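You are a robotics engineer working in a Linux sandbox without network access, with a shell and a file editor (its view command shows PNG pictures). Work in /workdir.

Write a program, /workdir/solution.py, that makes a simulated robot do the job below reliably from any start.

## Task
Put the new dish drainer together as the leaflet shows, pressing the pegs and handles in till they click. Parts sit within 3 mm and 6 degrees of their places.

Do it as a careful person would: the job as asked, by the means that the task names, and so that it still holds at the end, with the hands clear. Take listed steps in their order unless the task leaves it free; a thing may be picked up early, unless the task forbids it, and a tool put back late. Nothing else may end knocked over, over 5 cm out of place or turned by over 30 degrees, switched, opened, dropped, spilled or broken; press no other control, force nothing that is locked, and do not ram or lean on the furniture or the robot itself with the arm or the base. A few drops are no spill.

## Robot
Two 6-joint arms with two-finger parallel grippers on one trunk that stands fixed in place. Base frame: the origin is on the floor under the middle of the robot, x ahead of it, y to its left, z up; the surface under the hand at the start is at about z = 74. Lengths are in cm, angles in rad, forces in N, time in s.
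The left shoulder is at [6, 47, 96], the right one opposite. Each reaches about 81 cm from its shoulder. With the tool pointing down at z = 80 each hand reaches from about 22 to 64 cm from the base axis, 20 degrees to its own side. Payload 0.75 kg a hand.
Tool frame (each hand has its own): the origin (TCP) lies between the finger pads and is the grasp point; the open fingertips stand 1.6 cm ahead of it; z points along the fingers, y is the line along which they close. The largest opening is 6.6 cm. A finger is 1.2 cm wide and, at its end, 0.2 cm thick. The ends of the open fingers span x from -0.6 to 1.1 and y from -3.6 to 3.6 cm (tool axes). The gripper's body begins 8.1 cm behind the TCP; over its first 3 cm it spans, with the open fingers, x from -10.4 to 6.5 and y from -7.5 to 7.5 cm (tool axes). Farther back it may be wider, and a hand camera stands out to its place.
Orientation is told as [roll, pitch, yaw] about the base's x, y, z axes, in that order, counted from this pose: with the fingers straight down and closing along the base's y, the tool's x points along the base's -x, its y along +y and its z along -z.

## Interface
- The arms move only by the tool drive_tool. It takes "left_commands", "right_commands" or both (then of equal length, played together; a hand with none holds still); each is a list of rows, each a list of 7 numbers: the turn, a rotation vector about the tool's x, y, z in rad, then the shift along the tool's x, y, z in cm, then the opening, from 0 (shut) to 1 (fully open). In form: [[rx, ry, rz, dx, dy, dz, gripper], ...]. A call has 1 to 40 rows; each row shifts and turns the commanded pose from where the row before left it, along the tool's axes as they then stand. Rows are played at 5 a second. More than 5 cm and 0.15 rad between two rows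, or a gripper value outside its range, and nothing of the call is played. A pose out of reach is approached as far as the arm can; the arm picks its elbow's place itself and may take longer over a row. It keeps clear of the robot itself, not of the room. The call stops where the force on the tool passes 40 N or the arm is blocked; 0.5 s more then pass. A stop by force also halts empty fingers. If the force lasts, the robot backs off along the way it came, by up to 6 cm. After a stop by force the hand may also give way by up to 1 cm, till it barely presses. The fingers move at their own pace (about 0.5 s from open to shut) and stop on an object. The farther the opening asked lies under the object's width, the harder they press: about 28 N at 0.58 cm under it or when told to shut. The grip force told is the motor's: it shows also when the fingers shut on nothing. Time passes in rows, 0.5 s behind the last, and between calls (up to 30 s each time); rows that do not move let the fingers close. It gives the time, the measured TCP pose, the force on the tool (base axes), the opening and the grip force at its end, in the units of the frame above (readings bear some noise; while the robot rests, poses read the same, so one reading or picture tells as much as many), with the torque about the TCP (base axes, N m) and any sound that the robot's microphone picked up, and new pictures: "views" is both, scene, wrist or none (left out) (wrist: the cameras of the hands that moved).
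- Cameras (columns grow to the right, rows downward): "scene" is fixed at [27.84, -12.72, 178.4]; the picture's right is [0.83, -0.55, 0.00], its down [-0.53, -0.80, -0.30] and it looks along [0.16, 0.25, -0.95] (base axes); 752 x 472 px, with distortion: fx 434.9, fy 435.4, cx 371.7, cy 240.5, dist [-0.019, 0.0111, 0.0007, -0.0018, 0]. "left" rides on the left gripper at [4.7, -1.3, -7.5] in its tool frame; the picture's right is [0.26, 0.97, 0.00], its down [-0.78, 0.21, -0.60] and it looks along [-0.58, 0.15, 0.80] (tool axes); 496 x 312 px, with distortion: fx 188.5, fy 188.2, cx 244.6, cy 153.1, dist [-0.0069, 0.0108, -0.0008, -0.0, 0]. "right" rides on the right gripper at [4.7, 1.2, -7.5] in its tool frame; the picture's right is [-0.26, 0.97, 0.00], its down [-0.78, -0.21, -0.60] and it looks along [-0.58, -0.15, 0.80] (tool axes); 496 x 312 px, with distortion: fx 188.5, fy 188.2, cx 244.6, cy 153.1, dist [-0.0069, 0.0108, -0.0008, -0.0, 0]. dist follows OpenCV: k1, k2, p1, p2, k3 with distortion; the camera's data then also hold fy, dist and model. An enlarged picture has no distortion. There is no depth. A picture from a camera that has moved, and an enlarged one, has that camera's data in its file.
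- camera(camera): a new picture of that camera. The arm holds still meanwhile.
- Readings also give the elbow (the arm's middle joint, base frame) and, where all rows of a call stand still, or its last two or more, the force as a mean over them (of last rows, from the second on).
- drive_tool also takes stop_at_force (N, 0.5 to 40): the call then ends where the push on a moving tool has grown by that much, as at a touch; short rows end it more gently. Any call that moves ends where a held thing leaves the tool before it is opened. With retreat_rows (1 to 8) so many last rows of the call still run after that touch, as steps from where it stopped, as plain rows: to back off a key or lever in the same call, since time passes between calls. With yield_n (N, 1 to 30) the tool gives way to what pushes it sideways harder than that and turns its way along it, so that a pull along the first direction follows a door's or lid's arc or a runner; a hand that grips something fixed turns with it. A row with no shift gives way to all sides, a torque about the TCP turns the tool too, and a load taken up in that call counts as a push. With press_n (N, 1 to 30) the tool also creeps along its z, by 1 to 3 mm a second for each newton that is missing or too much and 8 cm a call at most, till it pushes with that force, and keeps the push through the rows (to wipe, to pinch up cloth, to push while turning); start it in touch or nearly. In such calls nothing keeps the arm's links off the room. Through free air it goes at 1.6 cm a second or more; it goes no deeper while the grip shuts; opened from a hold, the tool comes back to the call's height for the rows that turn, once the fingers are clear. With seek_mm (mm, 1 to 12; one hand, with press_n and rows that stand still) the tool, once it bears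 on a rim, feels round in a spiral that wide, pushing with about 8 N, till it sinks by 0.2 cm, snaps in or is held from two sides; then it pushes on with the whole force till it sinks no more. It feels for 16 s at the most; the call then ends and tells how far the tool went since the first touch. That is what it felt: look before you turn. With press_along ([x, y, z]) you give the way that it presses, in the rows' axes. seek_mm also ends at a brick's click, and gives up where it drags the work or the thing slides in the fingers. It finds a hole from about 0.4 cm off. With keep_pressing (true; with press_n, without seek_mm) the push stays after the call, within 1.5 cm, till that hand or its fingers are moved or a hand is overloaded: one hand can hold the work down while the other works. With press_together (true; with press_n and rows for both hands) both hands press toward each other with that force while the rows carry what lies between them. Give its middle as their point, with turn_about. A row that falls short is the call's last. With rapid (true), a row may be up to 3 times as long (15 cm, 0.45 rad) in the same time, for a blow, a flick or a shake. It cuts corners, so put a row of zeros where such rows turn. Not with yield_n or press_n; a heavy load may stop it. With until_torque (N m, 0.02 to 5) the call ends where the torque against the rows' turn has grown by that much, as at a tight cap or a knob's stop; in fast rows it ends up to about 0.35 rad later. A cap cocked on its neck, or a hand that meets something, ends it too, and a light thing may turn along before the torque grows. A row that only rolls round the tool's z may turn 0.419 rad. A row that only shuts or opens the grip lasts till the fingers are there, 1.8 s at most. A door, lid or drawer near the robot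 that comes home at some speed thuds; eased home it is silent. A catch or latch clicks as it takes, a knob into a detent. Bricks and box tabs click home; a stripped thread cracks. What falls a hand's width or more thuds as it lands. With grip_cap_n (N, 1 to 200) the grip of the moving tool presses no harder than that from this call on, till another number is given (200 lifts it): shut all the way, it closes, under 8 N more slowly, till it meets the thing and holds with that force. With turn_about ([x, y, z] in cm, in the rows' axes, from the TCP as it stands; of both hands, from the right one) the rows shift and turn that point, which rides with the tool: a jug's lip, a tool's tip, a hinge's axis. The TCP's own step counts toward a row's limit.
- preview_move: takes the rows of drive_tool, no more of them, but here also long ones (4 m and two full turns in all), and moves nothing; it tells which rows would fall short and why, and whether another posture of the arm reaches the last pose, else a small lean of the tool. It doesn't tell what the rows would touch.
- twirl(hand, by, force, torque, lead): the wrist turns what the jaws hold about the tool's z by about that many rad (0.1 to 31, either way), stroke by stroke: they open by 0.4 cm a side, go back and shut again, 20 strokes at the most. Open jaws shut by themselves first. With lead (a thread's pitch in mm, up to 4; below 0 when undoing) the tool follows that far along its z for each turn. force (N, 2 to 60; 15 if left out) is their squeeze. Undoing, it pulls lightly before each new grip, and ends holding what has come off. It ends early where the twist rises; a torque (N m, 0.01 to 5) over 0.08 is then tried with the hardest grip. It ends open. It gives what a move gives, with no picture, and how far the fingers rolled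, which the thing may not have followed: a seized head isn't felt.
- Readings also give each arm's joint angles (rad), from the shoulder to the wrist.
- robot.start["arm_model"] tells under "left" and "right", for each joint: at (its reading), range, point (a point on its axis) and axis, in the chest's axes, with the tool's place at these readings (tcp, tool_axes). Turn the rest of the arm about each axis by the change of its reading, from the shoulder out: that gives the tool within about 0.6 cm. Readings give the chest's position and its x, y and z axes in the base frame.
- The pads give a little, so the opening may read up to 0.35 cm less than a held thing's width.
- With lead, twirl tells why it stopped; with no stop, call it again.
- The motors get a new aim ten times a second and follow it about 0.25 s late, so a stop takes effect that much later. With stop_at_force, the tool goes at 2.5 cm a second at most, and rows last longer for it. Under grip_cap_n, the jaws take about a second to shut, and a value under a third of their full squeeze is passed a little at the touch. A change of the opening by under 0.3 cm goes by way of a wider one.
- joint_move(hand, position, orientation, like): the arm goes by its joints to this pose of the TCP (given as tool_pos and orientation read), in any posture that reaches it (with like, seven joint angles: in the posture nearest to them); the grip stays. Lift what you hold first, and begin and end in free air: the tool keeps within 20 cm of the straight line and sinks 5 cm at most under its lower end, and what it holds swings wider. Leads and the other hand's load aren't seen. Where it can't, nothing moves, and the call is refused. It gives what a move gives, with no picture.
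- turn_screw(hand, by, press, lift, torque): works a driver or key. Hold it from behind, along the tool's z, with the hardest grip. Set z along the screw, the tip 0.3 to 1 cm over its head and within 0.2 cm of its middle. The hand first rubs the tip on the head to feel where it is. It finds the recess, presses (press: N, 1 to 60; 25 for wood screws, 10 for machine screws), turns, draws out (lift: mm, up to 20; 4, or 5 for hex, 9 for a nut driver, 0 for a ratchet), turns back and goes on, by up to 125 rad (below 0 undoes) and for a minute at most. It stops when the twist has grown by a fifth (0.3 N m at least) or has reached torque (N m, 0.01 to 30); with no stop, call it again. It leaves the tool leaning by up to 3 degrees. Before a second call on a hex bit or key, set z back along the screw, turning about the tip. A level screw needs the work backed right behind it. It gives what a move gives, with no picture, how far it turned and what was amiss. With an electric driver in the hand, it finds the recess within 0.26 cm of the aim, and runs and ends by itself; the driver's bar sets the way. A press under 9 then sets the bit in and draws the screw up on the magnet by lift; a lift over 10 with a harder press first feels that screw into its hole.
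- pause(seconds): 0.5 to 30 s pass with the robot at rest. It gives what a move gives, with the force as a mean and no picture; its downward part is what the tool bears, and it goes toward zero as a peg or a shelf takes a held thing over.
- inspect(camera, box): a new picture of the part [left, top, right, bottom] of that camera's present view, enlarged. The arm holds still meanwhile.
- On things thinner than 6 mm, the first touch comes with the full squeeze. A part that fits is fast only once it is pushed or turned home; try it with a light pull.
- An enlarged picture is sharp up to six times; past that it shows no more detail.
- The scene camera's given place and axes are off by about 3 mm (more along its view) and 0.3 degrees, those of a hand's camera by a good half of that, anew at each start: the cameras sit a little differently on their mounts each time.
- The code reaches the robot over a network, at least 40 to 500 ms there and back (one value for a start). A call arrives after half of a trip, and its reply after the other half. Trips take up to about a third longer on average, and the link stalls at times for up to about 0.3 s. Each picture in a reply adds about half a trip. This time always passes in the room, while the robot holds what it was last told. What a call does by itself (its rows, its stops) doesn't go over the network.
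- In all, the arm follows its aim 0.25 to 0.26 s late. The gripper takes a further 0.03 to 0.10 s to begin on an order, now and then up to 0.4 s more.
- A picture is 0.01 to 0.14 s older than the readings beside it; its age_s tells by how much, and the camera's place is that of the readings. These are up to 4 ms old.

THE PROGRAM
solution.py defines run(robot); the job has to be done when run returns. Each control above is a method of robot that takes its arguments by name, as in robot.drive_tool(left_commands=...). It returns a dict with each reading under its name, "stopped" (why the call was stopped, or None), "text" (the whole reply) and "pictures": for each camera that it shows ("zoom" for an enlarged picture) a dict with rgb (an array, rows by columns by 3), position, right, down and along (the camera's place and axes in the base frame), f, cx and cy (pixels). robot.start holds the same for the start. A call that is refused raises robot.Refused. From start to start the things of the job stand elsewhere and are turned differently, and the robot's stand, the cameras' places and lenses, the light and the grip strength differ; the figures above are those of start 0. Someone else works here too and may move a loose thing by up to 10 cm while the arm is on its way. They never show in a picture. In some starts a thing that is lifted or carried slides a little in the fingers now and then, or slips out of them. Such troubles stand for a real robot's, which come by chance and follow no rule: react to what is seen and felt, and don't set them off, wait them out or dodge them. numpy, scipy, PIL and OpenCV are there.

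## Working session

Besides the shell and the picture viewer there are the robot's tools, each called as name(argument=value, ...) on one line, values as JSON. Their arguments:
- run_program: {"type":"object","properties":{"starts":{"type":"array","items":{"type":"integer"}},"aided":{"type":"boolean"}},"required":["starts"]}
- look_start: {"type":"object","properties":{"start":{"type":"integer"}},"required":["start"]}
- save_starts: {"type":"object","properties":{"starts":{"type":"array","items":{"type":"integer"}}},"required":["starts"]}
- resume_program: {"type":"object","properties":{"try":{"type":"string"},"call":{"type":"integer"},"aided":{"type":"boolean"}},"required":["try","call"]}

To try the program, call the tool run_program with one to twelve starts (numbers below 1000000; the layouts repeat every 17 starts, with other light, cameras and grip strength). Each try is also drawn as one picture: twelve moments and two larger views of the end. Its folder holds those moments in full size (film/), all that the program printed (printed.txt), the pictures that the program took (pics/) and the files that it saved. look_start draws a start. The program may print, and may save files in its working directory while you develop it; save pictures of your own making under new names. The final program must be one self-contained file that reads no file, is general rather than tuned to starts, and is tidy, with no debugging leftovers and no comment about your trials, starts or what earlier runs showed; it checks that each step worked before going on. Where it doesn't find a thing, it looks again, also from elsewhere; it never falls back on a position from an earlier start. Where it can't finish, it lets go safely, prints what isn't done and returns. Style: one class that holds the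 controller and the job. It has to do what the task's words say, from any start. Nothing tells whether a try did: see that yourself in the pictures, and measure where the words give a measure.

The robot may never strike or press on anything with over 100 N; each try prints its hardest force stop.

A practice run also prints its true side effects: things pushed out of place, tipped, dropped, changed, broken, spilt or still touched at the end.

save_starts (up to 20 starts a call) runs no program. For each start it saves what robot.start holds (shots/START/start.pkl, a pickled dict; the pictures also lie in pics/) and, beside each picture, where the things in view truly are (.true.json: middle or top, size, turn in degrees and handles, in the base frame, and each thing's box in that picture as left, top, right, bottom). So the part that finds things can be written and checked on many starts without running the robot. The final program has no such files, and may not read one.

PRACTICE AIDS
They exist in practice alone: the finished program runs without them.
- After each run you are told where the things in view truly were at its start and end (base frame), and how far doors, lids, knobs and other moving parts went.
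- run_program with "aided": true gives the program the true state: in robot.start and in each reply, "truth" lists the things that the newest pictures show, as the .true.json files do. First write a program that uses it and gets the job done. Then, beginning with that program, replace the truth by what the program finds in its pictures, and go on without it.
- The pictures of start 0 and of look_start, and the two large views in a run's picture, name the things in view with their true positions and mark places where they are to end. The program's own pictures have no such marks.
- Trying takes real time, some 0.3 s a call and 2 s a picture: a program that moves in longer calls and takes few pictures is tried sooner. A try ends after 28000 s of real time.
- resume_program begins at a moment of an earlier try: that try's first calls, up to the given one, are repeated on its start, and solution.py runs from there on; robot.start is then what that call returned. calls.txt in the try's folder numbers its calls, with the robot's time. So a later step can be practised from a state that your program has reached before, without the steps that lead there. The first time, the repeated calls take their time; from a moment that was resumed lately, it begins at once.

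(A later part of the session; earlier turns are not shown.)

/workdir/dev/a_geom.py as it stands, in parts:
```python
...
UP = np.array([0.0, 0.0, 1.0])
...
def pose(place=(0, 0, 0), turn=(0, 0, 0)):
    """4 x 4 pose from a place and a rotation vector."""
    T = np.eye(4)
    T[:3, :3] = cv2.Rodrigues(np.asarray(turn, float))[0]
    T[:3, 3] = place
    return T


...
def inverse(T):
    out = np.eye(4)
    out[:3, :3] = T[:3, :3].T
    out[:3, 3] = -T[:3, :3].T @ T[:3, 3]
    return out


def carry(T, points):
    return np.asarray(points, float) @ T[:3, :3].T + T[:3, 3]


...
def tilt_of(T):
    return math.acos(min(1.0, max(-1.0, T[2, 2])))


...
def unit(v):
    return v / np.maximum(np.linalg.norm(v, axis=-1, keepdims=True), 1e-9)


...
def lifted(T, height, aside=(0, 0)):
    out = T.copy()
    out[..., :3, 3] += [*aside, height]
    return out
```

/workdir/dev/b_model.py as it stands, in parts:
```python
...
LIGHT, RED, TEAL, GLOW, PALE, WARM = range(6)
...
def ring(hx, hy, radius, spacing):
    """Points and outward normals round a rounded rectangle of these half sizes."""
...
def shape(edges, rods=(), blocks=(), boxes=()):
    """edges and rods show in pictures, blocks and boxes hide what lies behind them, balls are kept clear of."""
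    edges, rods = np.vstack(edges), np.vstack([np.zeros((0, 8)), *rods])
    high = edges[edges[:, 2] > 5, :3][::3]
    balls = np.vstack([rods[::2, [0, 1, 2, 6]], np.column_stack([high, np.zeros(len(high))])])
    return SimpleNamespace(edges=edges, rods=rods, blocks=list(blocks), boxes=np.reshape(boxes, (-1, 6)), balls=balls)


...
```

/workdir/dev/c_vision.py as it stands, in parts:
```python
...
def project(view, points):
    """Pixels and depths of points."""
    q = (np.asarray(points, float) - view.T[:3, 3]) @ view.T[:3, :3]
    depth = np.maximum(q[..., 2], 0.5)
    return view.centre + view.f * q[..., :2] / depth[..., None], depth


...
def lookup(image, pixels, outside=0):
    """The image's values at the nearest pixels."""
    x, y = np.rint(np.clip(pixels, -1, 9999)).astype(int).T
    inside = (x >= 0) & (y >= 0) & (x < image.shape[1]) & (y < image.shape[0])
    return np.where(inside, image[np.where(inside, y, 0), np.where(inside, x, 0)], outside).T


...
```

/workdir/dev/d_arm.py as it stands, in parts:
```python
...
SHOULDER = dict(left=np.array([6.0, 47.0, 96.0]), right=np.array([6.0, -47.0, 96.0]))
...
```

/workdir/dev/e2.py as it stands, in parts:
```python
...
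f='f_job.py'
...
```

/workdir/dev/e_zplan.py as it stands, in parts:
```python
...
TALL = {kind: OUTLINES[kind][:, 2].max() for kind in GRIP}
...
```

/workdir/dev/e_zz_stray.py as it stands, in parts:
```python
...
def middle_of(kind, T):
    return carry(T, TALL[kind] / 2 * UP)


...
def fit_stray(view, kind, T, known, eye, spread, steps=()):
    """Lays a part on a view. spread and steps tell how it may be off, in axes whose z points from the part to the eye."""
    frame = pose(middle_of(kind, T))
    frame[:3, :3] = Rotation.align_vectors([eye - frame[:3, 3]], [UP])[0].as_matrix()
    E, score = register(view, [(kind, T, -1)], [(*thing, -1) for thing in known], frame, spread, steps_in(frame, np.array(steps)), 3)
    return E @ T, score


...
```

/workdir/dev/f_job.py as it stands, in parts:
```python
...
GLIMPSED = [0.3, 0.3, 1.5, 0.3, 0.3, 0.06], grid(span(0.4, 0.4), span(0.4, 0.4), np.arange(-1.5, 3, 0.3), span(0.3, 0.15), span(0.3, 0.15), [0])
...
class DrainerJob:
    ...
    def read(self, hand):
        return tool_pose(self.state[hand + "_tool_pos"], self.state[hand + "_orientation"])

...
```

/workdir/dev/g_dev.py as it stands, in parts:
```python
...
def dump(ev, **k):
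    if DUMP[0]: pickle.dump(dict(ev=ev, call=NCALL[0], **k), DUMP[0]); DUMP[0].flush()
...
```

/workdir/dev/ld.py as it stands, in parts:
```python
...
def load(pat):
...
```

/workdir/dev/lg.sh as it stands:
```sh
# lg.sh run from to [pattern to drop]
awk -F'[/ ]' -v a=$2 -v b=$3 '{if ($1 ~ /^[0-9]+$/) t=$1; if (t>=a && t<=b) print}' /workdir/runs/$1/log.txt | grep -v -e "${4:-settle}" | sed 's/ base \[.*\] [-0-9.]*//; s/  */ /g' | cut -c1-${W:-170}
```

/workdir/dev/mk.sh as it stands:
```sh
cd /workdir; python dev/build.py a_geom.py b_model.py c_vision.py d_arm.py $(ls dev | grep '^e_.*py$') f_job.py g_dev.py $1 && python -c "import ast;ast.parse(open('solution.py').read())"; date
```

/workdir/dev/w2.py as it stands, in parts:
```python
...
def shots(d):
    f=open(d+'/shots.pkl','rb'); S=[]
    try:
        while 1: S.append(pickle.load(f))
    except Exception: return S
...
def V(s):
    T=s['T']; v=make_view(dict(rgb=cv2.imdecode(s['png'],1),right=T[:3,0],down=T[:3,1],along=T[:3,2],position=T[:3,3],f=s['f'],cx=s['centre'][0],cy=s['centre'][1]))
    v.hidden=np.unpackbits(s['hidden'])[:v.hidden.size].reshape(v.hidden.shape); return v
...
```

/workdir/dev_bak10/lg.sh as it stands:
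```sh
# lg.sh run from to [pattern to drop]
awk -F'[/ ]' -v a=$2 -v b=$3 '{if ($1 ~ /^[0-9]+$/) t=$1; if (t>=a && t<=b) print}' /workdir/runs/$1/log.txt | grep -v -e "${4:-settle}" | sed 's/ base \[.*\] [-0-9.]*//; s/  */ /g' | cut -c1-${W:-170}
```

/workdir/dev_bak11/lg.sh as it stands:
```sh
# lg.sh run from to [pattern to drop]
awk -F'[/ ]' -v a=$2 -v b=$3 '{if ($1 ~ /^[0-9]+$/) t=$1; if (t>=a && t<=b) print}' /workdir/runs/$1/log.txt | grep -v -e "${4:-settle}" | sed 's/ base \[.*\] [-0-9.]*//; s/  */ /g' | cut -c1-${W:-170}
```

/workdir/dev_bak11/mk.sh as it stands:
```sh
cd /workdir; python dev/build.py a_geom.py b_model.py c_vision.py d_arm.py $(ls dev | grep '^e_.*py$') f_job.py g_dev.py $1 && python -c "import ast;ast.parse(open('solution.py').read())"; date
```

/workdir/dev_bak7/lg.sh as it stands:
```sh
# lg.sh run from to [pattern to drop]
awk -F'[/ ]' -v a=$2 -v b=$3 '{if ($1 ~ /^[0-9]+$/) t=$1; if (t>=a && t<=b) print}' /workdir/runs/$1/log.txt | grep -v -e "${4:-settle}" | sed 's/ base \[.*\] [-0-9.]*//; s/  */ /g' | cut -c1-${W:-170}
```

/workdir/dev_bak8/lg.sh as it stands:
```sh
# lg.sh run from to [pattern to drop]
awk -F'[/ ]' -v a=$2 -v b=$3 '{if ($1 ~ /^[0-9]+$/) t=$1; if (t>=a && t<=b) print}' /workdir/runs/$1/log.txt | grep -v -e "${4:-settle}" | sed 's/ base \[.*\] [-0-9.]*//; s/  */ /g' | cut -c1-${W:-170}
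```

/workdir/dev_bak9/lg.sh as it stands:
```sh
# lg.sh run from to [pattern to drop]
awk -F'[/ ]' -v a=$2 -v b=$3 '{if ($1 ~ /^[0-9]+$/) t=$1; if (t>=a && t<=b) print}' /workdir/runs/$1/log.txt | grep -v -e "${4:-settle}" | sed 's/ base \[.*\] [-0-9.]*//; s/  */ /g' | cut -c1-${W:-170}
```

```bash
cd /workdir; grep -E "sightings|FOUND|PLACED" runs/039_start116/log.txt | cut -c1-420; echo; W=330 sh dev/lg.sh 039_start118 1405 1600
```

```text
608/268 sightings cup ([ 31.6  -21.85  78.24] 1.47) ([ 31.64 -21.84  78.11] 1.68) ([ 31.59 -21.46  79.64] 0.66) ([ 31.41 -21.62  79.65] 0.69) ([ 31.44 -21.97  78.28] 1.31) TRUE [32.0, -21.2, 77.3] t98 [44.5, -6.2, 79.2] t0 #72
624/272 FOUND cup (0.65 0.76 [ 31.89 -21.67  77.21] 93.57) (0.90 0.67 [ 31.93 -21.65  77.1 ] 87.52) (0.36 0.18 [ 31.66 -21.37  81.48] 39.25) (0.72 0.18 [ 31.48 -21.83  78.68] 51.06) (0.87 0.48 [ 31.83 -21.72  77.21] 83.81) #74
624/272 PLACED cup None True False [0.00 0.00 0.00 | 0.0 0.0 0.0] 87.52 
702/300 sightings cup ([ 53.82 -54.14  76.93] 1.61) ([ 53.21 -53.39  78.99] 1.27) ([ 53.51 -53.7   77.99] 1.68) ([ 53.08 -52.94  79.62] 0.51) ([ 53.22 -53.38  78.99] 1.03) ([ 53.01 -52.98  79.73] 0.65) ([ 53.51 -53.89  76.6 ] 1.57) TRUE [54.1, -53.8, 76.6] t90 [44.5, -6.2, 79.2] t0 #81
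720/304 FOUND cup (0.96 0.81 [ 54.04 -54.24  76.27] 91.43) (0.92 0.55 [ 53.93 -54.24  76.47] 89.12) (0.94 0.56 [ 53.98 -54.25  76.39] 89.43) (0.37 0.22 [ 53.25 -53.92  77.42] 38.33) (0.24 0.52 [ 53.29 -53.91  78.03] 67.73) (0.24 0.25 [ 52.92 -53.48  78.87] 61.92) (0.96 0.81 [ 54.05 -54.24  76.26] 91.40) #83
720/304 PLACED cup None True True [-0.10 0.13 0.21 | -1.4 -0.3 0.0] 90.00 
819/337 sightings cup ([ 45.27 -56.23  79.08] 0.02) ([ 45.02 -55.93  79.79] 0.60) ([ 45.17 -55.64  79.56] 0.25) ([ 45.08 -55.34  79.5 ] 0.56) ([ 45.06 -56.04  79.85] 0.69) ([ 45.76 -56.12  78.65] 0.00) TRUE  #90
836/341 FOUND cup (0.64 0.72 [ 45.71 -56.31  77.94] 1.69) (0.08 0.06 [ 45.1  -56.54  78.85] 38.43) (0.08 0.03 [ 45.2  -56.38  78.4 ] 28.06) (0.21 0.17 [ 44.96 -55.97  78.  ] 34.14) (0.10 0.09 [ 44.93 -56.05  79.79] 20.95) (0.64 0.72 [ 45.72 -56.31  77.93] 1.70) #92
836/341 PLACED cup None True True [-0.32 0.45 0.81 | -0.9 -1.5 0.0] 180.00 
923/372 sightings cup ([ 45.77 -55.42  78.42] 1.81) ([ 45.78 -55.43  78.38] 1.44) ([ 45.56 -55.15  79.27] 1.27) ([ 45.8  -55.4   78.28] 1.76) ([ 45.57 -54.28  79.48] 0.30) ([ 45.49 -54.69  79.72] 0.38) ([ 45.93 -55.96  76.6 ] 1.57) TRUE [46.4, -55.8, 76.6] t90 [44.5, -6.2, 79.2] t0 #99
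941/376 FOUND cup (0.93 0.77 [ 46.24 -56.08  76.61] 91.35) (0.93 0.77 [ 46.25 -56.09  76.58] 91.23) (0.92 0.52 [ 46.14 -56.06  76.78] 88.97) (0.92 0.52 [ 46.16 -56.07  76.74] 89.28) (0.27 0.36 [ 45.71 -55.67  78.17] 29.04) (0.27 0.35 [ 45.4  -55.51  78.91] 26.25) (0.94 0.52 [ 46.23 -56.12  76.63] 90.19) #101
941/376 PLACED cup None True True [-0.00 0.01 -0.08 | -1.3 1.8 -0.0] 90.00 
1035/407 sightings cup ([ 40.36 -52.28  78.94] 0.01) ([ 40.69 -52.6   79.82] 0.66) ([ 40.3  -52.22  79.52] 0.20) ([ 41.02 -52.07  79.43] 0.79) ([ 40.88 -52.54  78.65] 0.00) TRUE [40.6, -51.8, 78.7] t180 [44.5, -6.2, 79.2] t0 #108
1053/411 FOUND cup (0.75 0.71 [ 40.72 -52.26  78.12] 0.47) (0.32 0.04 [ 40.37 -51.75  81.78] 43.13) (0.08 0.02 [ 40.24 -52.01  80.15] 32.51) (0.20 0.06 [ 40.89 -51.82  80.4 ] 45.51) (0.75 0.71 [ 40.72 -52.26  78.11] 0.47) #110
1053/411 PLACED cup None True True [-0.09 0.26 0.64 | 0.2 0.4 -0.0] 180.00 
1138/442 sightings cup ([ 35.42 -54.25  78.14] 1.82) ([ 35.33 -54.2   78.19] 1.43) ([ 35.23 -53.93  79.13] 1.25) ([ 35.11 -53.53  79.6 ] 0.42) ([ 35.34 -54.25  78.1 ] 1.70) ([ 35.21 -53.9   79.06] 0.90) ([ 36.18 -55.98  76.6 ] 1.57) TRUE [35.8, -54.4, 76.6] t90 [44.5, -6.2, 79.2] t0 #117
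1155/446 FOUND cup (0.91 0.80 [ 35.84 -54.67  76.42] 92.64) (0.93 0.81 [ 35.88 -54.7   76.35] 92.32) (0.85 0.53 [ 35.68 -54.6   76.72] 87.36) (0.29 0.37 [ 35.26 -54.26  78.17] 25.96) (0.89 0.37 [ 35.91 -54.77  76.28] 89.49) (0.59 0.51 [ 35.28 -54.69  77.49] 90.15) (0.29 0.22 [ 35.82 -56.28  76.56] 88.44) #119
1155/446 PLACED cup None True True [-0.04 0.10 0.06 | -2.4 1.8 0.0] 90.00 
1243/478 sightings cup ([ 54.21 -52.91  78.9 ] 0.02) ([ 54.62 -52.66  79.66] 0.30) ([ 54.21 -52.73  79.5 ] 0.14) ([ 54.45 -53.42  79.64] 0.78) ([ 53.75 -53.46  79.58] 0.21) ([ 54.62 -53.25  79.64] 0.73) ([ 53.32 -53.66  78.65] 0.00) TRUE [54.5, -52.3, 78.7] t180 [44.5, -6.2, 79.2] t0 #126
1261/482 FOUND cup (0.72 0.69 [ 54.47 -52.88  78.05] 0.13) (0.21 0.22 [ 54.85 -53.36  77.99] 1.75) (0.19 0.26 [ 54.28 -53.22  78.46] 15.65) (0.20 0.09 [ 54.31 -53.16  80.75] 47.45) (0.09 0.12 [ 53.04 -52.29  81.27] 28.10) (0.20 0.11 [ 54.63 -53.34  80.34] 47.78) (0.49 0.09 [ 53.12 -52.89  80.29] 7.64) #128
1261/482 PLACED cup None True True [-0.21 0.31 0.70 | -0.0 0.1 -0.0] 180.00 
1320/501 sightings cup ([ 61.3  -46.67  77.85] 1.84) ([ 61.32 -46.73  78.05] 1.42) ([ 61.4  -46.05  79.58] 0.31) ([ 61.29 -46.67  77.95] 1.34) ([ 61.42 -46.66  77.87] 1.71) ([ 61.02 -46.24  78.97] 1.05) TRUE [62.0, -46.4, 76.9] t90 [44.5, -6.2, 79.2] t0 #134
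1337/505 FOUND cup (0.91 0.79 [ 61.98 -46.97  76.59] 94.25) (0.91 0.79 [ 61.97 -46.97  76.59] 93.98) (0.40 0.03 [ 61.84 -46.77  78.37] 5.55) (0.67 0.58 [ 61.95 -46.95  76.7 ] 87.51) (0.67 0.58 [ 61.95 -46.95  76.7 ] 87.62) (0.73 0.28 [ 61.26 -46.81  77.55] 65.12) #136
1337/505 PLACED cup None True False [-0.20 0.19 0.51 | 0.0 0.0 0.0] 86.02 
1421/535 sightings cup ([ 43.23 -46.5   78.99] 0.07) ([ 43.19 -46.6   79.42] 0.77) ([ 43.93 -47.86  78.09] 1.32) ([ 43.95 -47.89  78.04] 1.81) ([ 42.47 -46.9   78.98] 0.05) ([ 43.35 -46.86  78.65] 0.00) TRUE [43.4, -46.1, 78.7] t0 [44.5, -6.2, 79.2] t0 #143
1438/539 FOUND cup (0.95 0.81 [ 43.47 -46.64  78.38] 0.29) (0.18 0.07 [ 43.32 -47.82  76.88] 37.59) (0.23 0.34 [ 43.87 -48.43  77.44] 82.92) (0.20 0.23 [ 44.16 -48.69  76.6 ] 88.12) (0.38 0.10 [ 42.71 -47.25  78.47] 10.65) (0.95 0.52 [ 43.47 -46.64  78.38] 0.29) #145
1438/539 PLACED cup None False True [-0.07 0.08 0.27 | -0.3 0.1 0.0] 0.00 

1411/603 grip 1.15 32.90 
1411/604 held 0.74 [-0.07 -0.01 0.01 | 0.5 0.4 0.0] 
1411/604 DELIVER peg base 0.00 
1422/607 held 0.60 [-0.00 0.01 0.03 | -0.3 0.0 -0.0] 
1422/607 hand base 0.58 [-0.29 0.15 0.11 | 1.6 -0.5 -1.3] #170
1426/608 DROP peg [28.26 -1.6 80.09] 
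1429/610 TROUBLE dropped by the harness 
1439/612 TROUBLE the peg has slipped out of the fingers 
1439/613 survey base 0.64 [39.41 4.71] -5.25 
1439/613 survey hoop_tray 0.66 [44.83 42.5 ] -3.85 
1439/613 survey peg_tray 0.39 [ 45.14 -21.53] 0.05 
1439/613 view #171
1439/614 sightings peg ([18.96 16.02 79.03] 0.33) ([55.29 11.29 77.32] 1.10) ([54.26 10.47 78.74] 0.62) ([19.22 16.86 78.07] 0.86) TRUE [28.5, -1.4, 80.2] t1 [35.4, -2.0, 79.2] t2 [42.7, -2.6, 79.2] t0 [49.8, -3.2, 79.2] t1 #172
1458/617 hand base 0.58 [-0.81 0.32 0.01 | -2.9 2.7 4.4] #173
1458/618 FOUND peg (0.22 0.21 [18.83 15.93 79.04] 23.74) (0.49 0.17 [19.32 16.52 79.81] 45.22) #174
1466/621 hand base 0.63 [-0.29 0.28 -0.02 | -3.1 3.1 3.6] #175
1466/622 FOUND peg (0.53 0.23 [54.94 10.86 78.14] 57.96) (0.46 0.41 [54.54 10.78 77.6 ] 59.24) #176
1480/625 sightings peg ([54.92 11.13 77.21] 1.02) ([19.2 16.87 78.08] 0.87) ([54.31 10.61 78.65] 0.60) ([19.15 17.35 75.95] 1.84) TRUE [28.5, -1.4, 80.2] t1 [35.4, -2.0, 79.2] t2 [42.7, -2.6, 79.2] t0 [49.8, -3.2, 79.2] t1 #177
1499/629 hand base 0.65 [-0.39 0.24 -0.05 | -3.0 2.6 3.6] #178
1499/630 FOUND peg (0.47 0.24 [54.98 11.2 78.21] 73.04) (0.43 0.15 [54.05 10.32 78.65] 33.98) #179
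1507/633 hand base 0.58 [-0.80 0.33 0.01 | -2.9 2.7 4.3] #180
1507/634 FOUND peg (0.76 0.23 [19.21 16.17 80.58] 56.21) (0.07 0.25 [19.4 17.18 76.71] 103.01) #181
1507/634 PLACED peg None True False [0.00 0.00 0.00 | 0.0 0.0 0.0] 56.21 
1507/634 RESCUE peg left 10000.51 0 56.21 
1507/634 TROUBLE the fallen peg cannot be picked up 
1534/636 survey base 0.64 [39.41 4.71] -5.25 
1534/636 survey hoop_tray 0.66 [44.83 42.5 ] -3.85 
1534/636 survey peg_tray 0.39 [ 45.14 -21.52] 0.06 
1534/636 view #182
1534/637 sightings peg ([18.98 16.02 79.04] 0.34) ([55.28 11.36 77.31] 1.09) ([54.3 10.69 78.67] 0.58) ([19.19 17.72 78.16] 0.80) ([19.21 16.17 80.58] 0.98) TRUE [28.5, -1.4, 80.2] t1 [35.4, -2.0, 79.2] t2 [42.7, -2.6, 79.2] t0 [49.8, -3.2, 79.2] t1 #183
1552/640 hand base 0.58 [-0.82 0.31 -0.01 | -2.8 2.6 4.3] #184
1552/641 FOUND peg (0.26 0.25 [18.83 15.88 79.43] 26.42) (0.66 0.16 [19.54 17.14 79.61] 52.79) (0.63 0.24 [19.18 15.88 80.78] 58.60) #185
1561/644 hand base 0.66 [-0.25 0.26 -0.04 | -3.1 3.2 3.5] #186
1561/645 FOUND peg (0.61 0.22 [55.04 11.02 78.02] 54.04) (0.29 0.16 [53.98 10.49 78.68] 32.87) #187
1576/648 sightings peg ([18.96 16.02 79.03] 0.34) ([54.94 11.1 77.2 ] 1.03) ([54.27 10.52 78.71] 0.61) TRUE [28.5, -1.4, 80.2] t1 [35.4, -2.0, 79.2] t2 [42.7, -2.6, 79.2] t0 [49.8, -3.2, 79.2] t1 #188
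1594/652 hand base 0.59 [-0.82 0.34 -0.02 | -2.9 2.6 4.3] #189
1594/653 FOUND peg (0.18 0.22 [18.91 16.04 78.79] 26.83) #190
```

```bash
cd /workdir; cat > dev/w6.py <<'E'
exec(open('/workdir/dev/w2.py').read().split("if __name__")[0])
ims=[]
for d in sorted(glob.glob('/workdir/runs/'+sys.argv[1])):
  for s in shots(d):
    if s['tag']=='FOUND' and s['args'][0]==sys.argv[2]:
        for k in ('zoom','view'):
            im=cv2.imdecode(s[k]['png'],1)[:,:,::-1]; im=cv2.resize(im,(330,330),interpolation=cv2.INTER_AREA) if abs(im.shape[0]-im.shape[1])<40 else cv2.resize(im,(330,330))
            ims.append(np.ascontiguousarray(im))
ims=ims[:int(sys.argv[3])]
while len(ims)%4: ims.append(ims[0]*0)
cv2.imwrite('/workdir/a.png',np.vstack([np.hstack(ims[i:i+4]) for i in range(0,len(ims),4)]))
E
sh dev/mk.sh x12.py; python dev/w6.py '039*116' cup 16
```

```text
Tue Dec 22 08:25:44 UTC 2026
```

View /workdir/a.png

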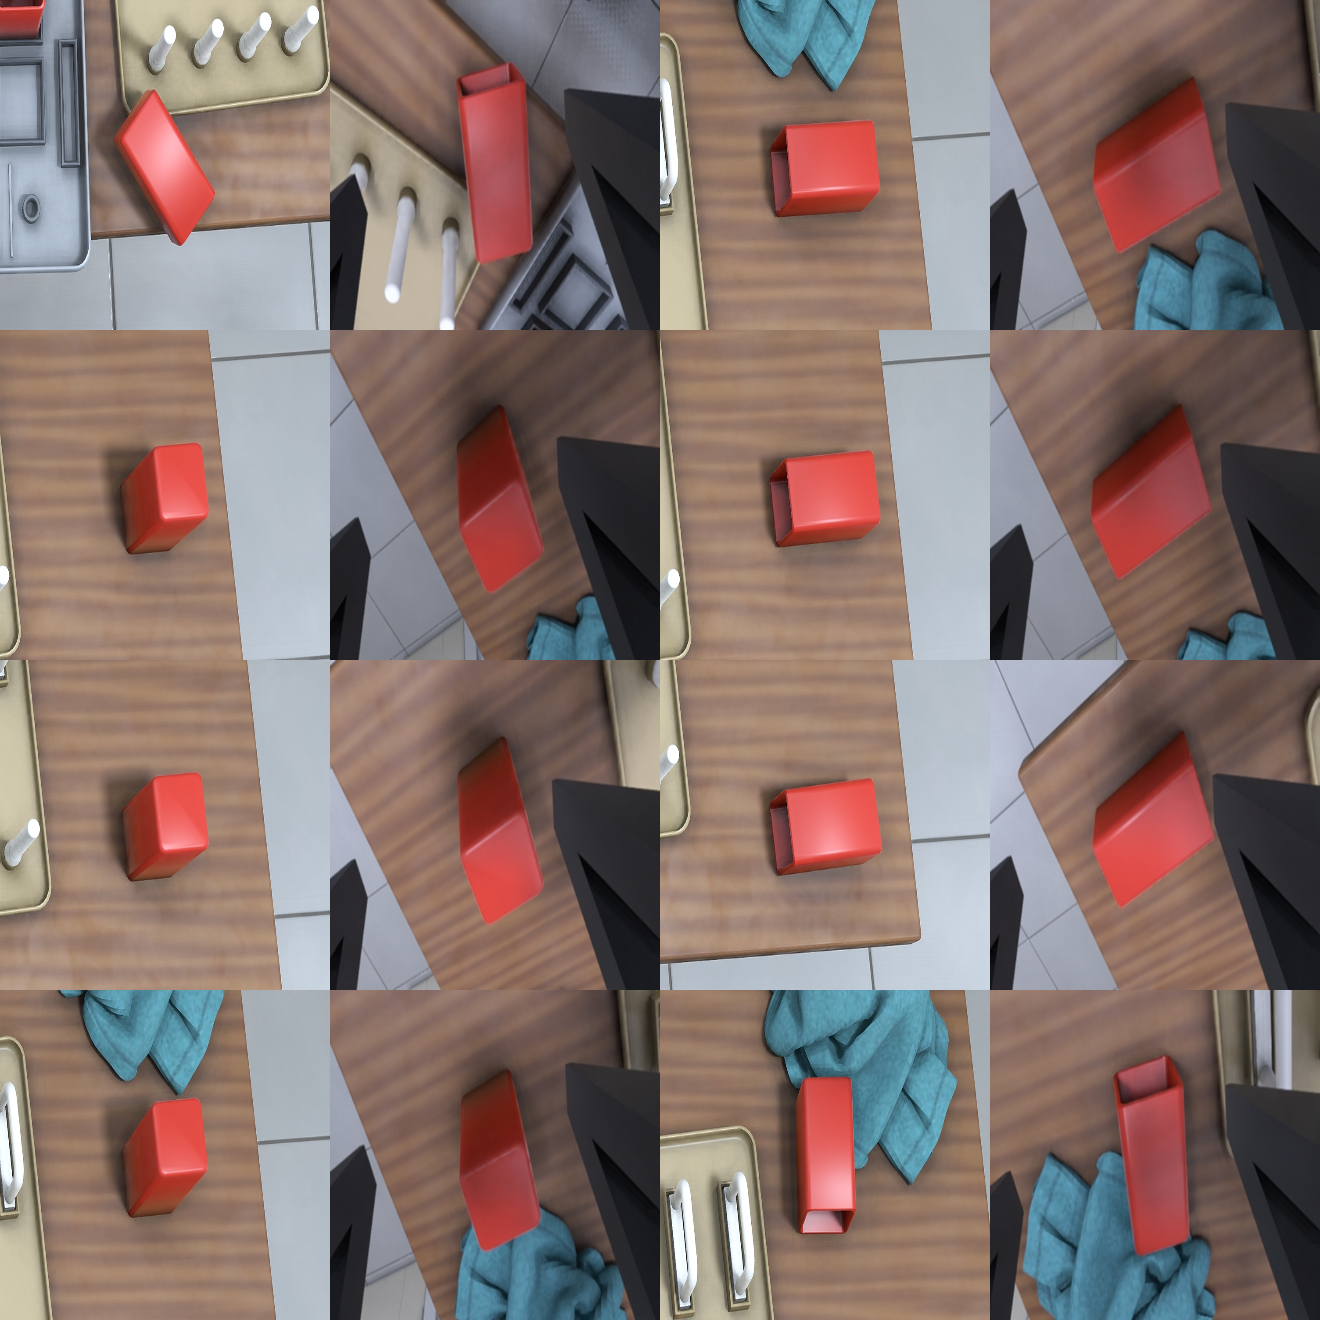

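```bash
cd /workdir; cat > dev/w7.py <<'E'
exec(open('/workdir/dev/w2.py').read().split("if __name__")[0])
ims=[]; n=0
FL=pose(TALL['cup']*UP,(math.pi,0,0))
for d in sorted(glob.glob('/workdir/runs/03[789]*')):
  if not os.path.exists(d+'/shots.pkl'): continue
  S=shots(d)
  for i,s in enumerate(S):
    if s['tag']=='FOUND' and s['args'][0]=='cup' and s.get('zoom'):
        a,b,mid,tilt=max(s['args'][1:],key=lambda f:f[0]+f[1])
        if a+b<0.9: continue
        nxt=[t for t in S[i+1:i+3] if t['tag']=='ways' and t['parts'][t['k']]['host'] is None]
        zoom,side=V(s['zoom']),V(s['view']); eye=zoom.T[:3,3]
        if nxt: T=nxt[0]['parts'][nxt[0]['k']]['at']; T=lifted(T,*(lambda v:(v[2],v[:2]))(mid-middle_of('cup',T)))
        else: continue
        known=[(k,(s['dishes'][h]@at if h else at)) for k,h,at,ast in s['parts'] if not ast and h not in SHOULDER and at is not None]
        out=[]
        for P in (T,T@FL):
            P,sa=fit_stray(side,'cup',P,known,eye,*GLIMPSED); Q,sb=fit_stray(zoom,'cup',P,known,eye,[0.4,0.4,0.05,0.02,0.02,0.02]); out.append((sa,sb,P,Q))
        best=max(out,key=lambda o:o[0]+o[1])
        print(n,d[-12:],'%.2f %.2f | %.2f %.2f'%(*out[0][:2],*out[1][:2]),round(math.degrees(tilt_of(T))),flush=True)
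        for v,P in ((zoom,best[3]),(side,best[2])):
            im=np.ascontiguousarray(v.rgb.astype(np.uint8)[:,:,::-1]); c=project(v,carry(P,[(0,0,9.5),(0,0,4.7)]))[0]
            cv2.circle(im,tuple(int(x) for x in c[0]),5,(0,255,0),-1)
            r=int(9*v.f/np.linalg.norm(v.T[:3,3]-P[:3,3]))
            im=cv2.resize(cv2.getRectSubPix(im,(2*r,2*r),tuple(float(x) for x in c[1])),(165,165),interpolation=cv2.INTER_AREA); cv2.putText(im,str(n),(3,16),0,0.55,(0,255,255),2); ims.append(im)
        n+=1
while len(ims)%8: ims.append(ims[0]*0)
cv2.imwrite('/workdir/a.png',np.vstack([np.hstack(ims[i:i+8]) for i in range(0,len(ims),8)]))
E
python dev/w7.py
```

```text
0 /037_start92 0.86 0.81 | 0.88 0.83 1
1 038_start100 0.60 0.46 | 0.70 0.45 2
2 038_start100 0.83 0.83 | 0.58 0.56 83
3 038_start101 0.79 0.80 | 0.82 0.63 88
4 038_start101 0.86 0.82 | 0.95 0.62 90
5 038_start101 0.72 0.57 | 0.75 0.41 3
6 038_start107 0.94 0.77 | 0.71 0.63 104
7 038_start107 0.97 0.79 | 0.73 0.64 104
8 038_start107 0.98 0.79 | 0.73 0.64 104
9 038_start107 0.97 0.79 | 0.73 0.64 104
10 038_start107 0.98 0.79 | 0.73 0.64 104
11 038_start108 0.92 0.81 | 0.59 0.64 113
12 038_start108 0.96 0.93 | 0.93 0.57 90
13 038_start108 0.97 0.92 | 0.93 0.56 91
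14 038_start109 0.93 0.53 | 0.91 0.17 91
15 038_start109 0.96 0.89 | 0.62 0.51 89
16 038_start109 0.68 0.67 | 0.92 0.21 88
17 038_start109 0.87 0.92 | 0.90 0.95 1
18 039_start116 0.89 0.69 | 0.65 0.69 88
19 039_start116 0.96 0.82 | 0.95 0.56 90
20 039_start116 0.86 0.98 | 0.64 0.72 180
21 039_start116 0.96 0.79 | 0.92 0.52 90
22 039_start116 0.99 0.97 | 0.75 0.71 180
23 039_start116 0.95 0.35 | 0.95 0.13 90
24 039_start116 0.96 0.96 | 0.72 0.69 180
25 039_start116 0.67 0.58 | 0.91 0.79 86
26 039_start117 0.88 0.53 | 0.89 0.40 91
27 039_start117 0.98 0.84 | 0.96 0.54 90
```

View /workdir/a.png

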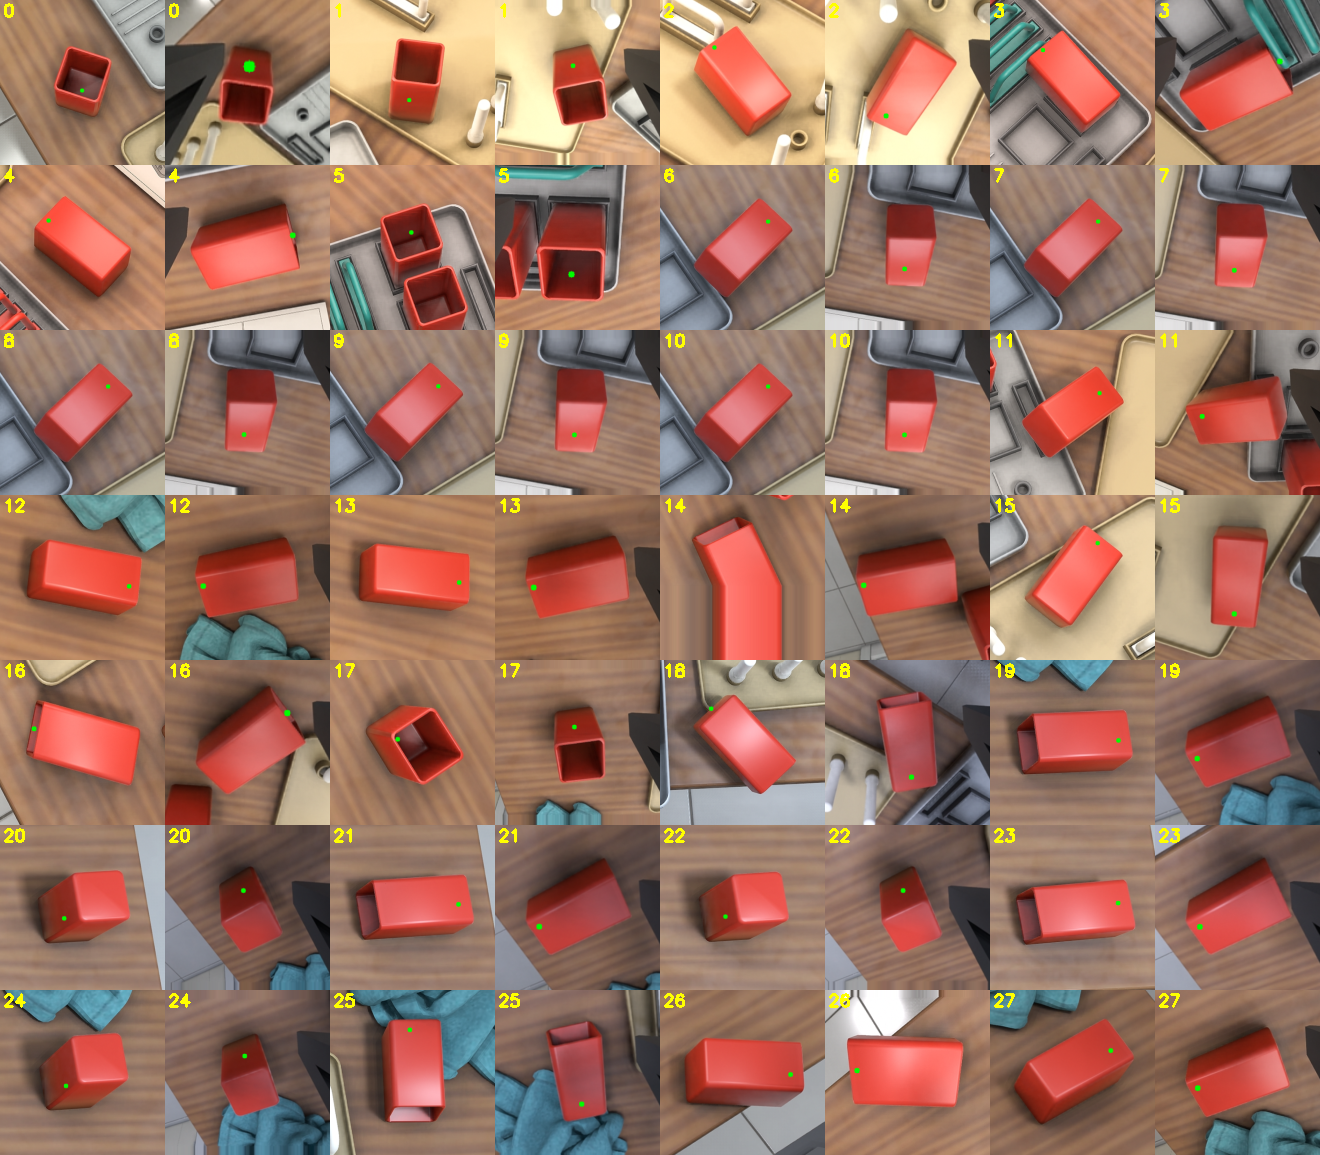

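```bash
cd /workdir; sed -n 1,60p dev/c_vision.py | grep -n "GLOW\|channels" ; cat > dev/w8.py <<'E'
exec(open('/workdir/dev/w2.py').read().split("if __name__")[0])
if not os.path.exists('/tmp/cups.pkl'):
  D=[]
  for d in sorted(glob.glob('/workdir/runs/03[789]*')):
    if not os.path.exists(d+'/shots.pkl'): continue
    S=shots(d)
    for i,s in enumerate(S):
      if s['tag']=='FOUND' and s['args'][0]=='cup' and s.get('zoom'):
        a,b,mid,tilt=max(s['args'][1:],key=lambda f:f[0]+f[1])
        nxt=[t for t in S[i+1:i+3] if t['tag']=='ways' and t['parts'][t['k']]['host'] is None]
        if a+b<0.9 or not nxt: continue
        zoom,side=V(s['zoom']),V(s['view']); eye=zoom.T[:3,3]
        T=nxt[0]['parts'][nxt[0]['k']]['at']; T=lifted(T,*(lambda v:(v[2],v[:2]))(mid-middle_of('cup',T)))
        known=[(k,(s['dishes'][h]@at if h else at)) for k,h,at,ast in s['parts'] if not ast and h not in SHOULDER and at is not None]
        P,sa=fit_stray(side,'cup',T,known,eye,*GLIMPSED); Q,sb=fit_stray(zoom,'cup',P,known,eye,[0.4,0.4,0.05,0.02,0.02,0.02])
        D.append(((s['zoom'],Q),(s['view'],P)))
  pickle.dump(D,open('/tmp/cups.pkl','wb'))
D=pickle.load(open('/tmp/cups.pkl','rb'))
OZ={0,1,5,14,16,17,19,21,23,25}; OS={0,1,3,4,5,16,17,18,25}
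rows=[]
for n,pair in enumerate(D):
  for w,(s,T) in enumerate(pair):
    view=V(s); eye=carry(inverse(T),view.T[:3,3]); end=TALL['cup']*UP*(eye[2]>0); c=unit(eye-end)[2]*np.sign(eye[2])
    if eye[2]>0 and eye[2]<9.5 or c<0.1: continue
    px=lambda half,e=end: project(view,carry(T,ring(half,half,0.5,0.1)[0]+e))[0]
    ins=np.vstack([px(h) for h in (0.8,1.3,1.8)]); band=np.vstack([px(h) for h in (0.8,1.3,1.8,2.1,2.3,2.45)])
    body=np.vstack([px(1.5,end+(z*UP if eye[2]<0 else -z*UP)) for z in (5,7)])
    g=lambda ch,p,q: np.percentile(lookup(view.channels[ch],p),q)
    rows.append((n in (OZ,OS)[w],n,w,c,g(GLOW,px(2.47),70)-g(GLOW,ins,20),g(RED,px(2.47),70)-g(RED,ins,20),g(RED,ins,10),g(RED,band,90)-g(RED,band,10),g(GLOW,band,90)-g(GLOW,band,10),g(GLOW,ins,90)-g(GLOW,ins,10),g(RED,ins,90)-g(RED,ins,10)))
for r in sorted(rows,key=lambda r:(r[0],r[3])): print(r[0],r[1],r[2],' '.join('%6.2f'%x for x in r[3:]))
E
python dev/w8.py
```

```text
5:    """An undistorted picture with its camera's pose and the channels in which edges are sought."""
11:    channels = [np.log(0.4 * g + 0.6 * b + 30),
18:                           channels=channels, slopes={}, fits=[], hidden=np.zeros(r.shape, np.uint8), fingers=None)
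24:        soft = [cv2.GaussianBlur(c, (0, 0), blur) for c in view.channels]Traceback (most recent call last):
  File "/workdir/dev/w8.py", line 22, in <module>
    for w,(s,T) in enumerate(pair):
          ^^^^^
ValueError: too many values to unpack (expected 2)
```

```bash
cd /workdir; sed -i 's#/tmp/cups.pkl#/tmp/cups2.pkl#g' dev/w8.py; sed -n 8,18p dev/c_vision.py; python dev/w8.py
```

```text
    T[:3, 3] = picture["position"]
    rgb = picture["rgb"].astype(np.float32)
    r, g, b = cv2.split(rgb)
    channels = [np.log(0.4 * g + 0.6 * b + 30),
                1.5 * np.clip((r - g) / (r + g + 20), 0.1, 0.6),
                1.5 * np.clip((g - r) / (r + g + 20), 0.0, 0.5),
                np.log(r + 30),
                4 * np.log(b + 200) - 2 * np.log(r + 200),
                2 * np.log(r + 30) - 1.2 * np.log(b + 30)]
    return SimpleNamespace(T=T, f=picture["f"], centre=np.array([picture["cx"], picture["cy"]]), rgb=rgb,
                           channels=channels, slopes={}, fits=[], hidden=np.zeros(r.shape, np.uint8), fingers=None)
False 2 1   0.12   0.10   0.31   0.26   0.50   0.37   0.16   0.46
False 2 0   0.16   0.19   0.20   0.32   0.43   0.39   0.20   0.26
False 4 0   0.18   0.24   0.11   0.56   0.41   0.44   0.27   0.16
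False 15 0   0.21   0.12   0.22   0.30   0.49   0.37   0.15   0.35
False 15 1   0.26   0.16   0.18   0.32   0.43   0.43   0.20   0.40
False 11 1   0.28   0.07   0.25   0.40   0.41   0.20   0.07   0.27
False 12 0   0.29   0.24   0.09   0.64   0.35   0.62   0.36   0.13
False 13 0   0.31   0.22   0.10   0.64   0.37   0.63   0.38   0.13
False 26 0   0.38   0.18  -0.05   0.68   0.30   0.59   0.33   0.12
False 7 0   0.48   0.06   0.05   0.61   0.22   0.22   0.11   0.13
False 9 0   0.48   0.07   0.07   0.60   0.51   0.26   0.11   0.14
False 8 0   0.48   0.06   0.05   0.61   0.22   0.23   0.10   0.13
False 10 0   0.48   0.06   0.04   0.61   0.22   0.24   0.10   0.14
False 6 0   0.49   0.05   0.04   0.61   0.22   0.25   0.11   0.13
False 27 0   0.51   0.23  -0.10   0.76   0.28   0.74   0.35   0.04
False 11 0   0.61   0.15   0.01   0.71   0.26   0.30   0.12   0.09
False 7 1   0.69   0.07  -0.04   0.71   0.10   0.17   0.08   0.05
False 10 1   0.69   0.08  -0.03   0.71   0.10   0.18   0.11   0.05
False 9 1   0.70   0.08  -0.04   0.70   0.10   0.17   0.11   0.05
False 8 1   0.70   0.09  -0.03   0.71   0.10   0.17   0.10   0.05
False 6 1   0.72   0.11  -0.04   0.70   0.11   0.20   0.11   0.05
False 20 1   0.82   0.00  -0.00   0.61   0.20   0.20   0.13   0.11
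False 22 1   0.82  -0.01   0.02   0.58   0.20   0.17   0.11   0.13
False 24 1   0.83   0.06   0.04   0.55   0.19   0.21   0.18   0.14
False 24 0   0.89  -0.03   0.08   0.58   0.15   0.11   0.04   0.12
False 20 0   0.89  -0.04   0.13   0.53   0.21   0.12   0.05   0.16
False 22 0   0.91  -0.05   0.19   0.47   0.26   0.13   0.05   0.21
True 16 0   0.16   0.08   0.21   0.43   0.32   0.44   0.19   0.16
True 3 1   0.19   0.44   0.35   0.15   0.48   0.99   0.63   0.42
True 14 0   0.21   0.42   0.19   0.21   0.33   0.68   0.64   0.45
True 18 1   0.31   0.23   0.12   0.44   0.29   0.57   0.42   0.22
True 25 0   0.35   0.42   0.50   0.17   0.58   0.69   0.92   0.42
True 19 0   0.37   0.39   0.27   0.37   0.51   0.57   0.54   0.44
True 21 0   0.39   0.35   0.24   0.36   0.50   0.56   0.55   0.36
True 23 0   0.39   0.21   0.07   0.30   0.51   0.55   0.51   0.44
True 25 1   0.41   0.41   0.28   0.39   0.35   0.57   0.58   0.24
True 1 1   0.82   0.92   0.12   0.56   0.39   0.89   0.35   0.29
True 0 1   0.84   0.90  -0.08   0.77   0.38   0.96   0.36   0.13
True 17 1   0.84   1.03  -0.15   0.68   0.32   1.01   0.60   0.17
True 5 1   0.84   0.99   0.11   0.46   0.42   0.99   0.50   0.41
True 1 0   0.89   0.80   0.02   0.57   0.41   0.81   0.32   0.26
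True 5 0   0.95   0.90   0.03   0.46   0.38   0.87   0.35   0.34
True 17 0   0.95   0.95   0.15   0.35   0.42   0.95   0.46   0.52
True 0 0   0.98   0.95   0.27   0.26   0.57   0.97   0.38   0.61
```

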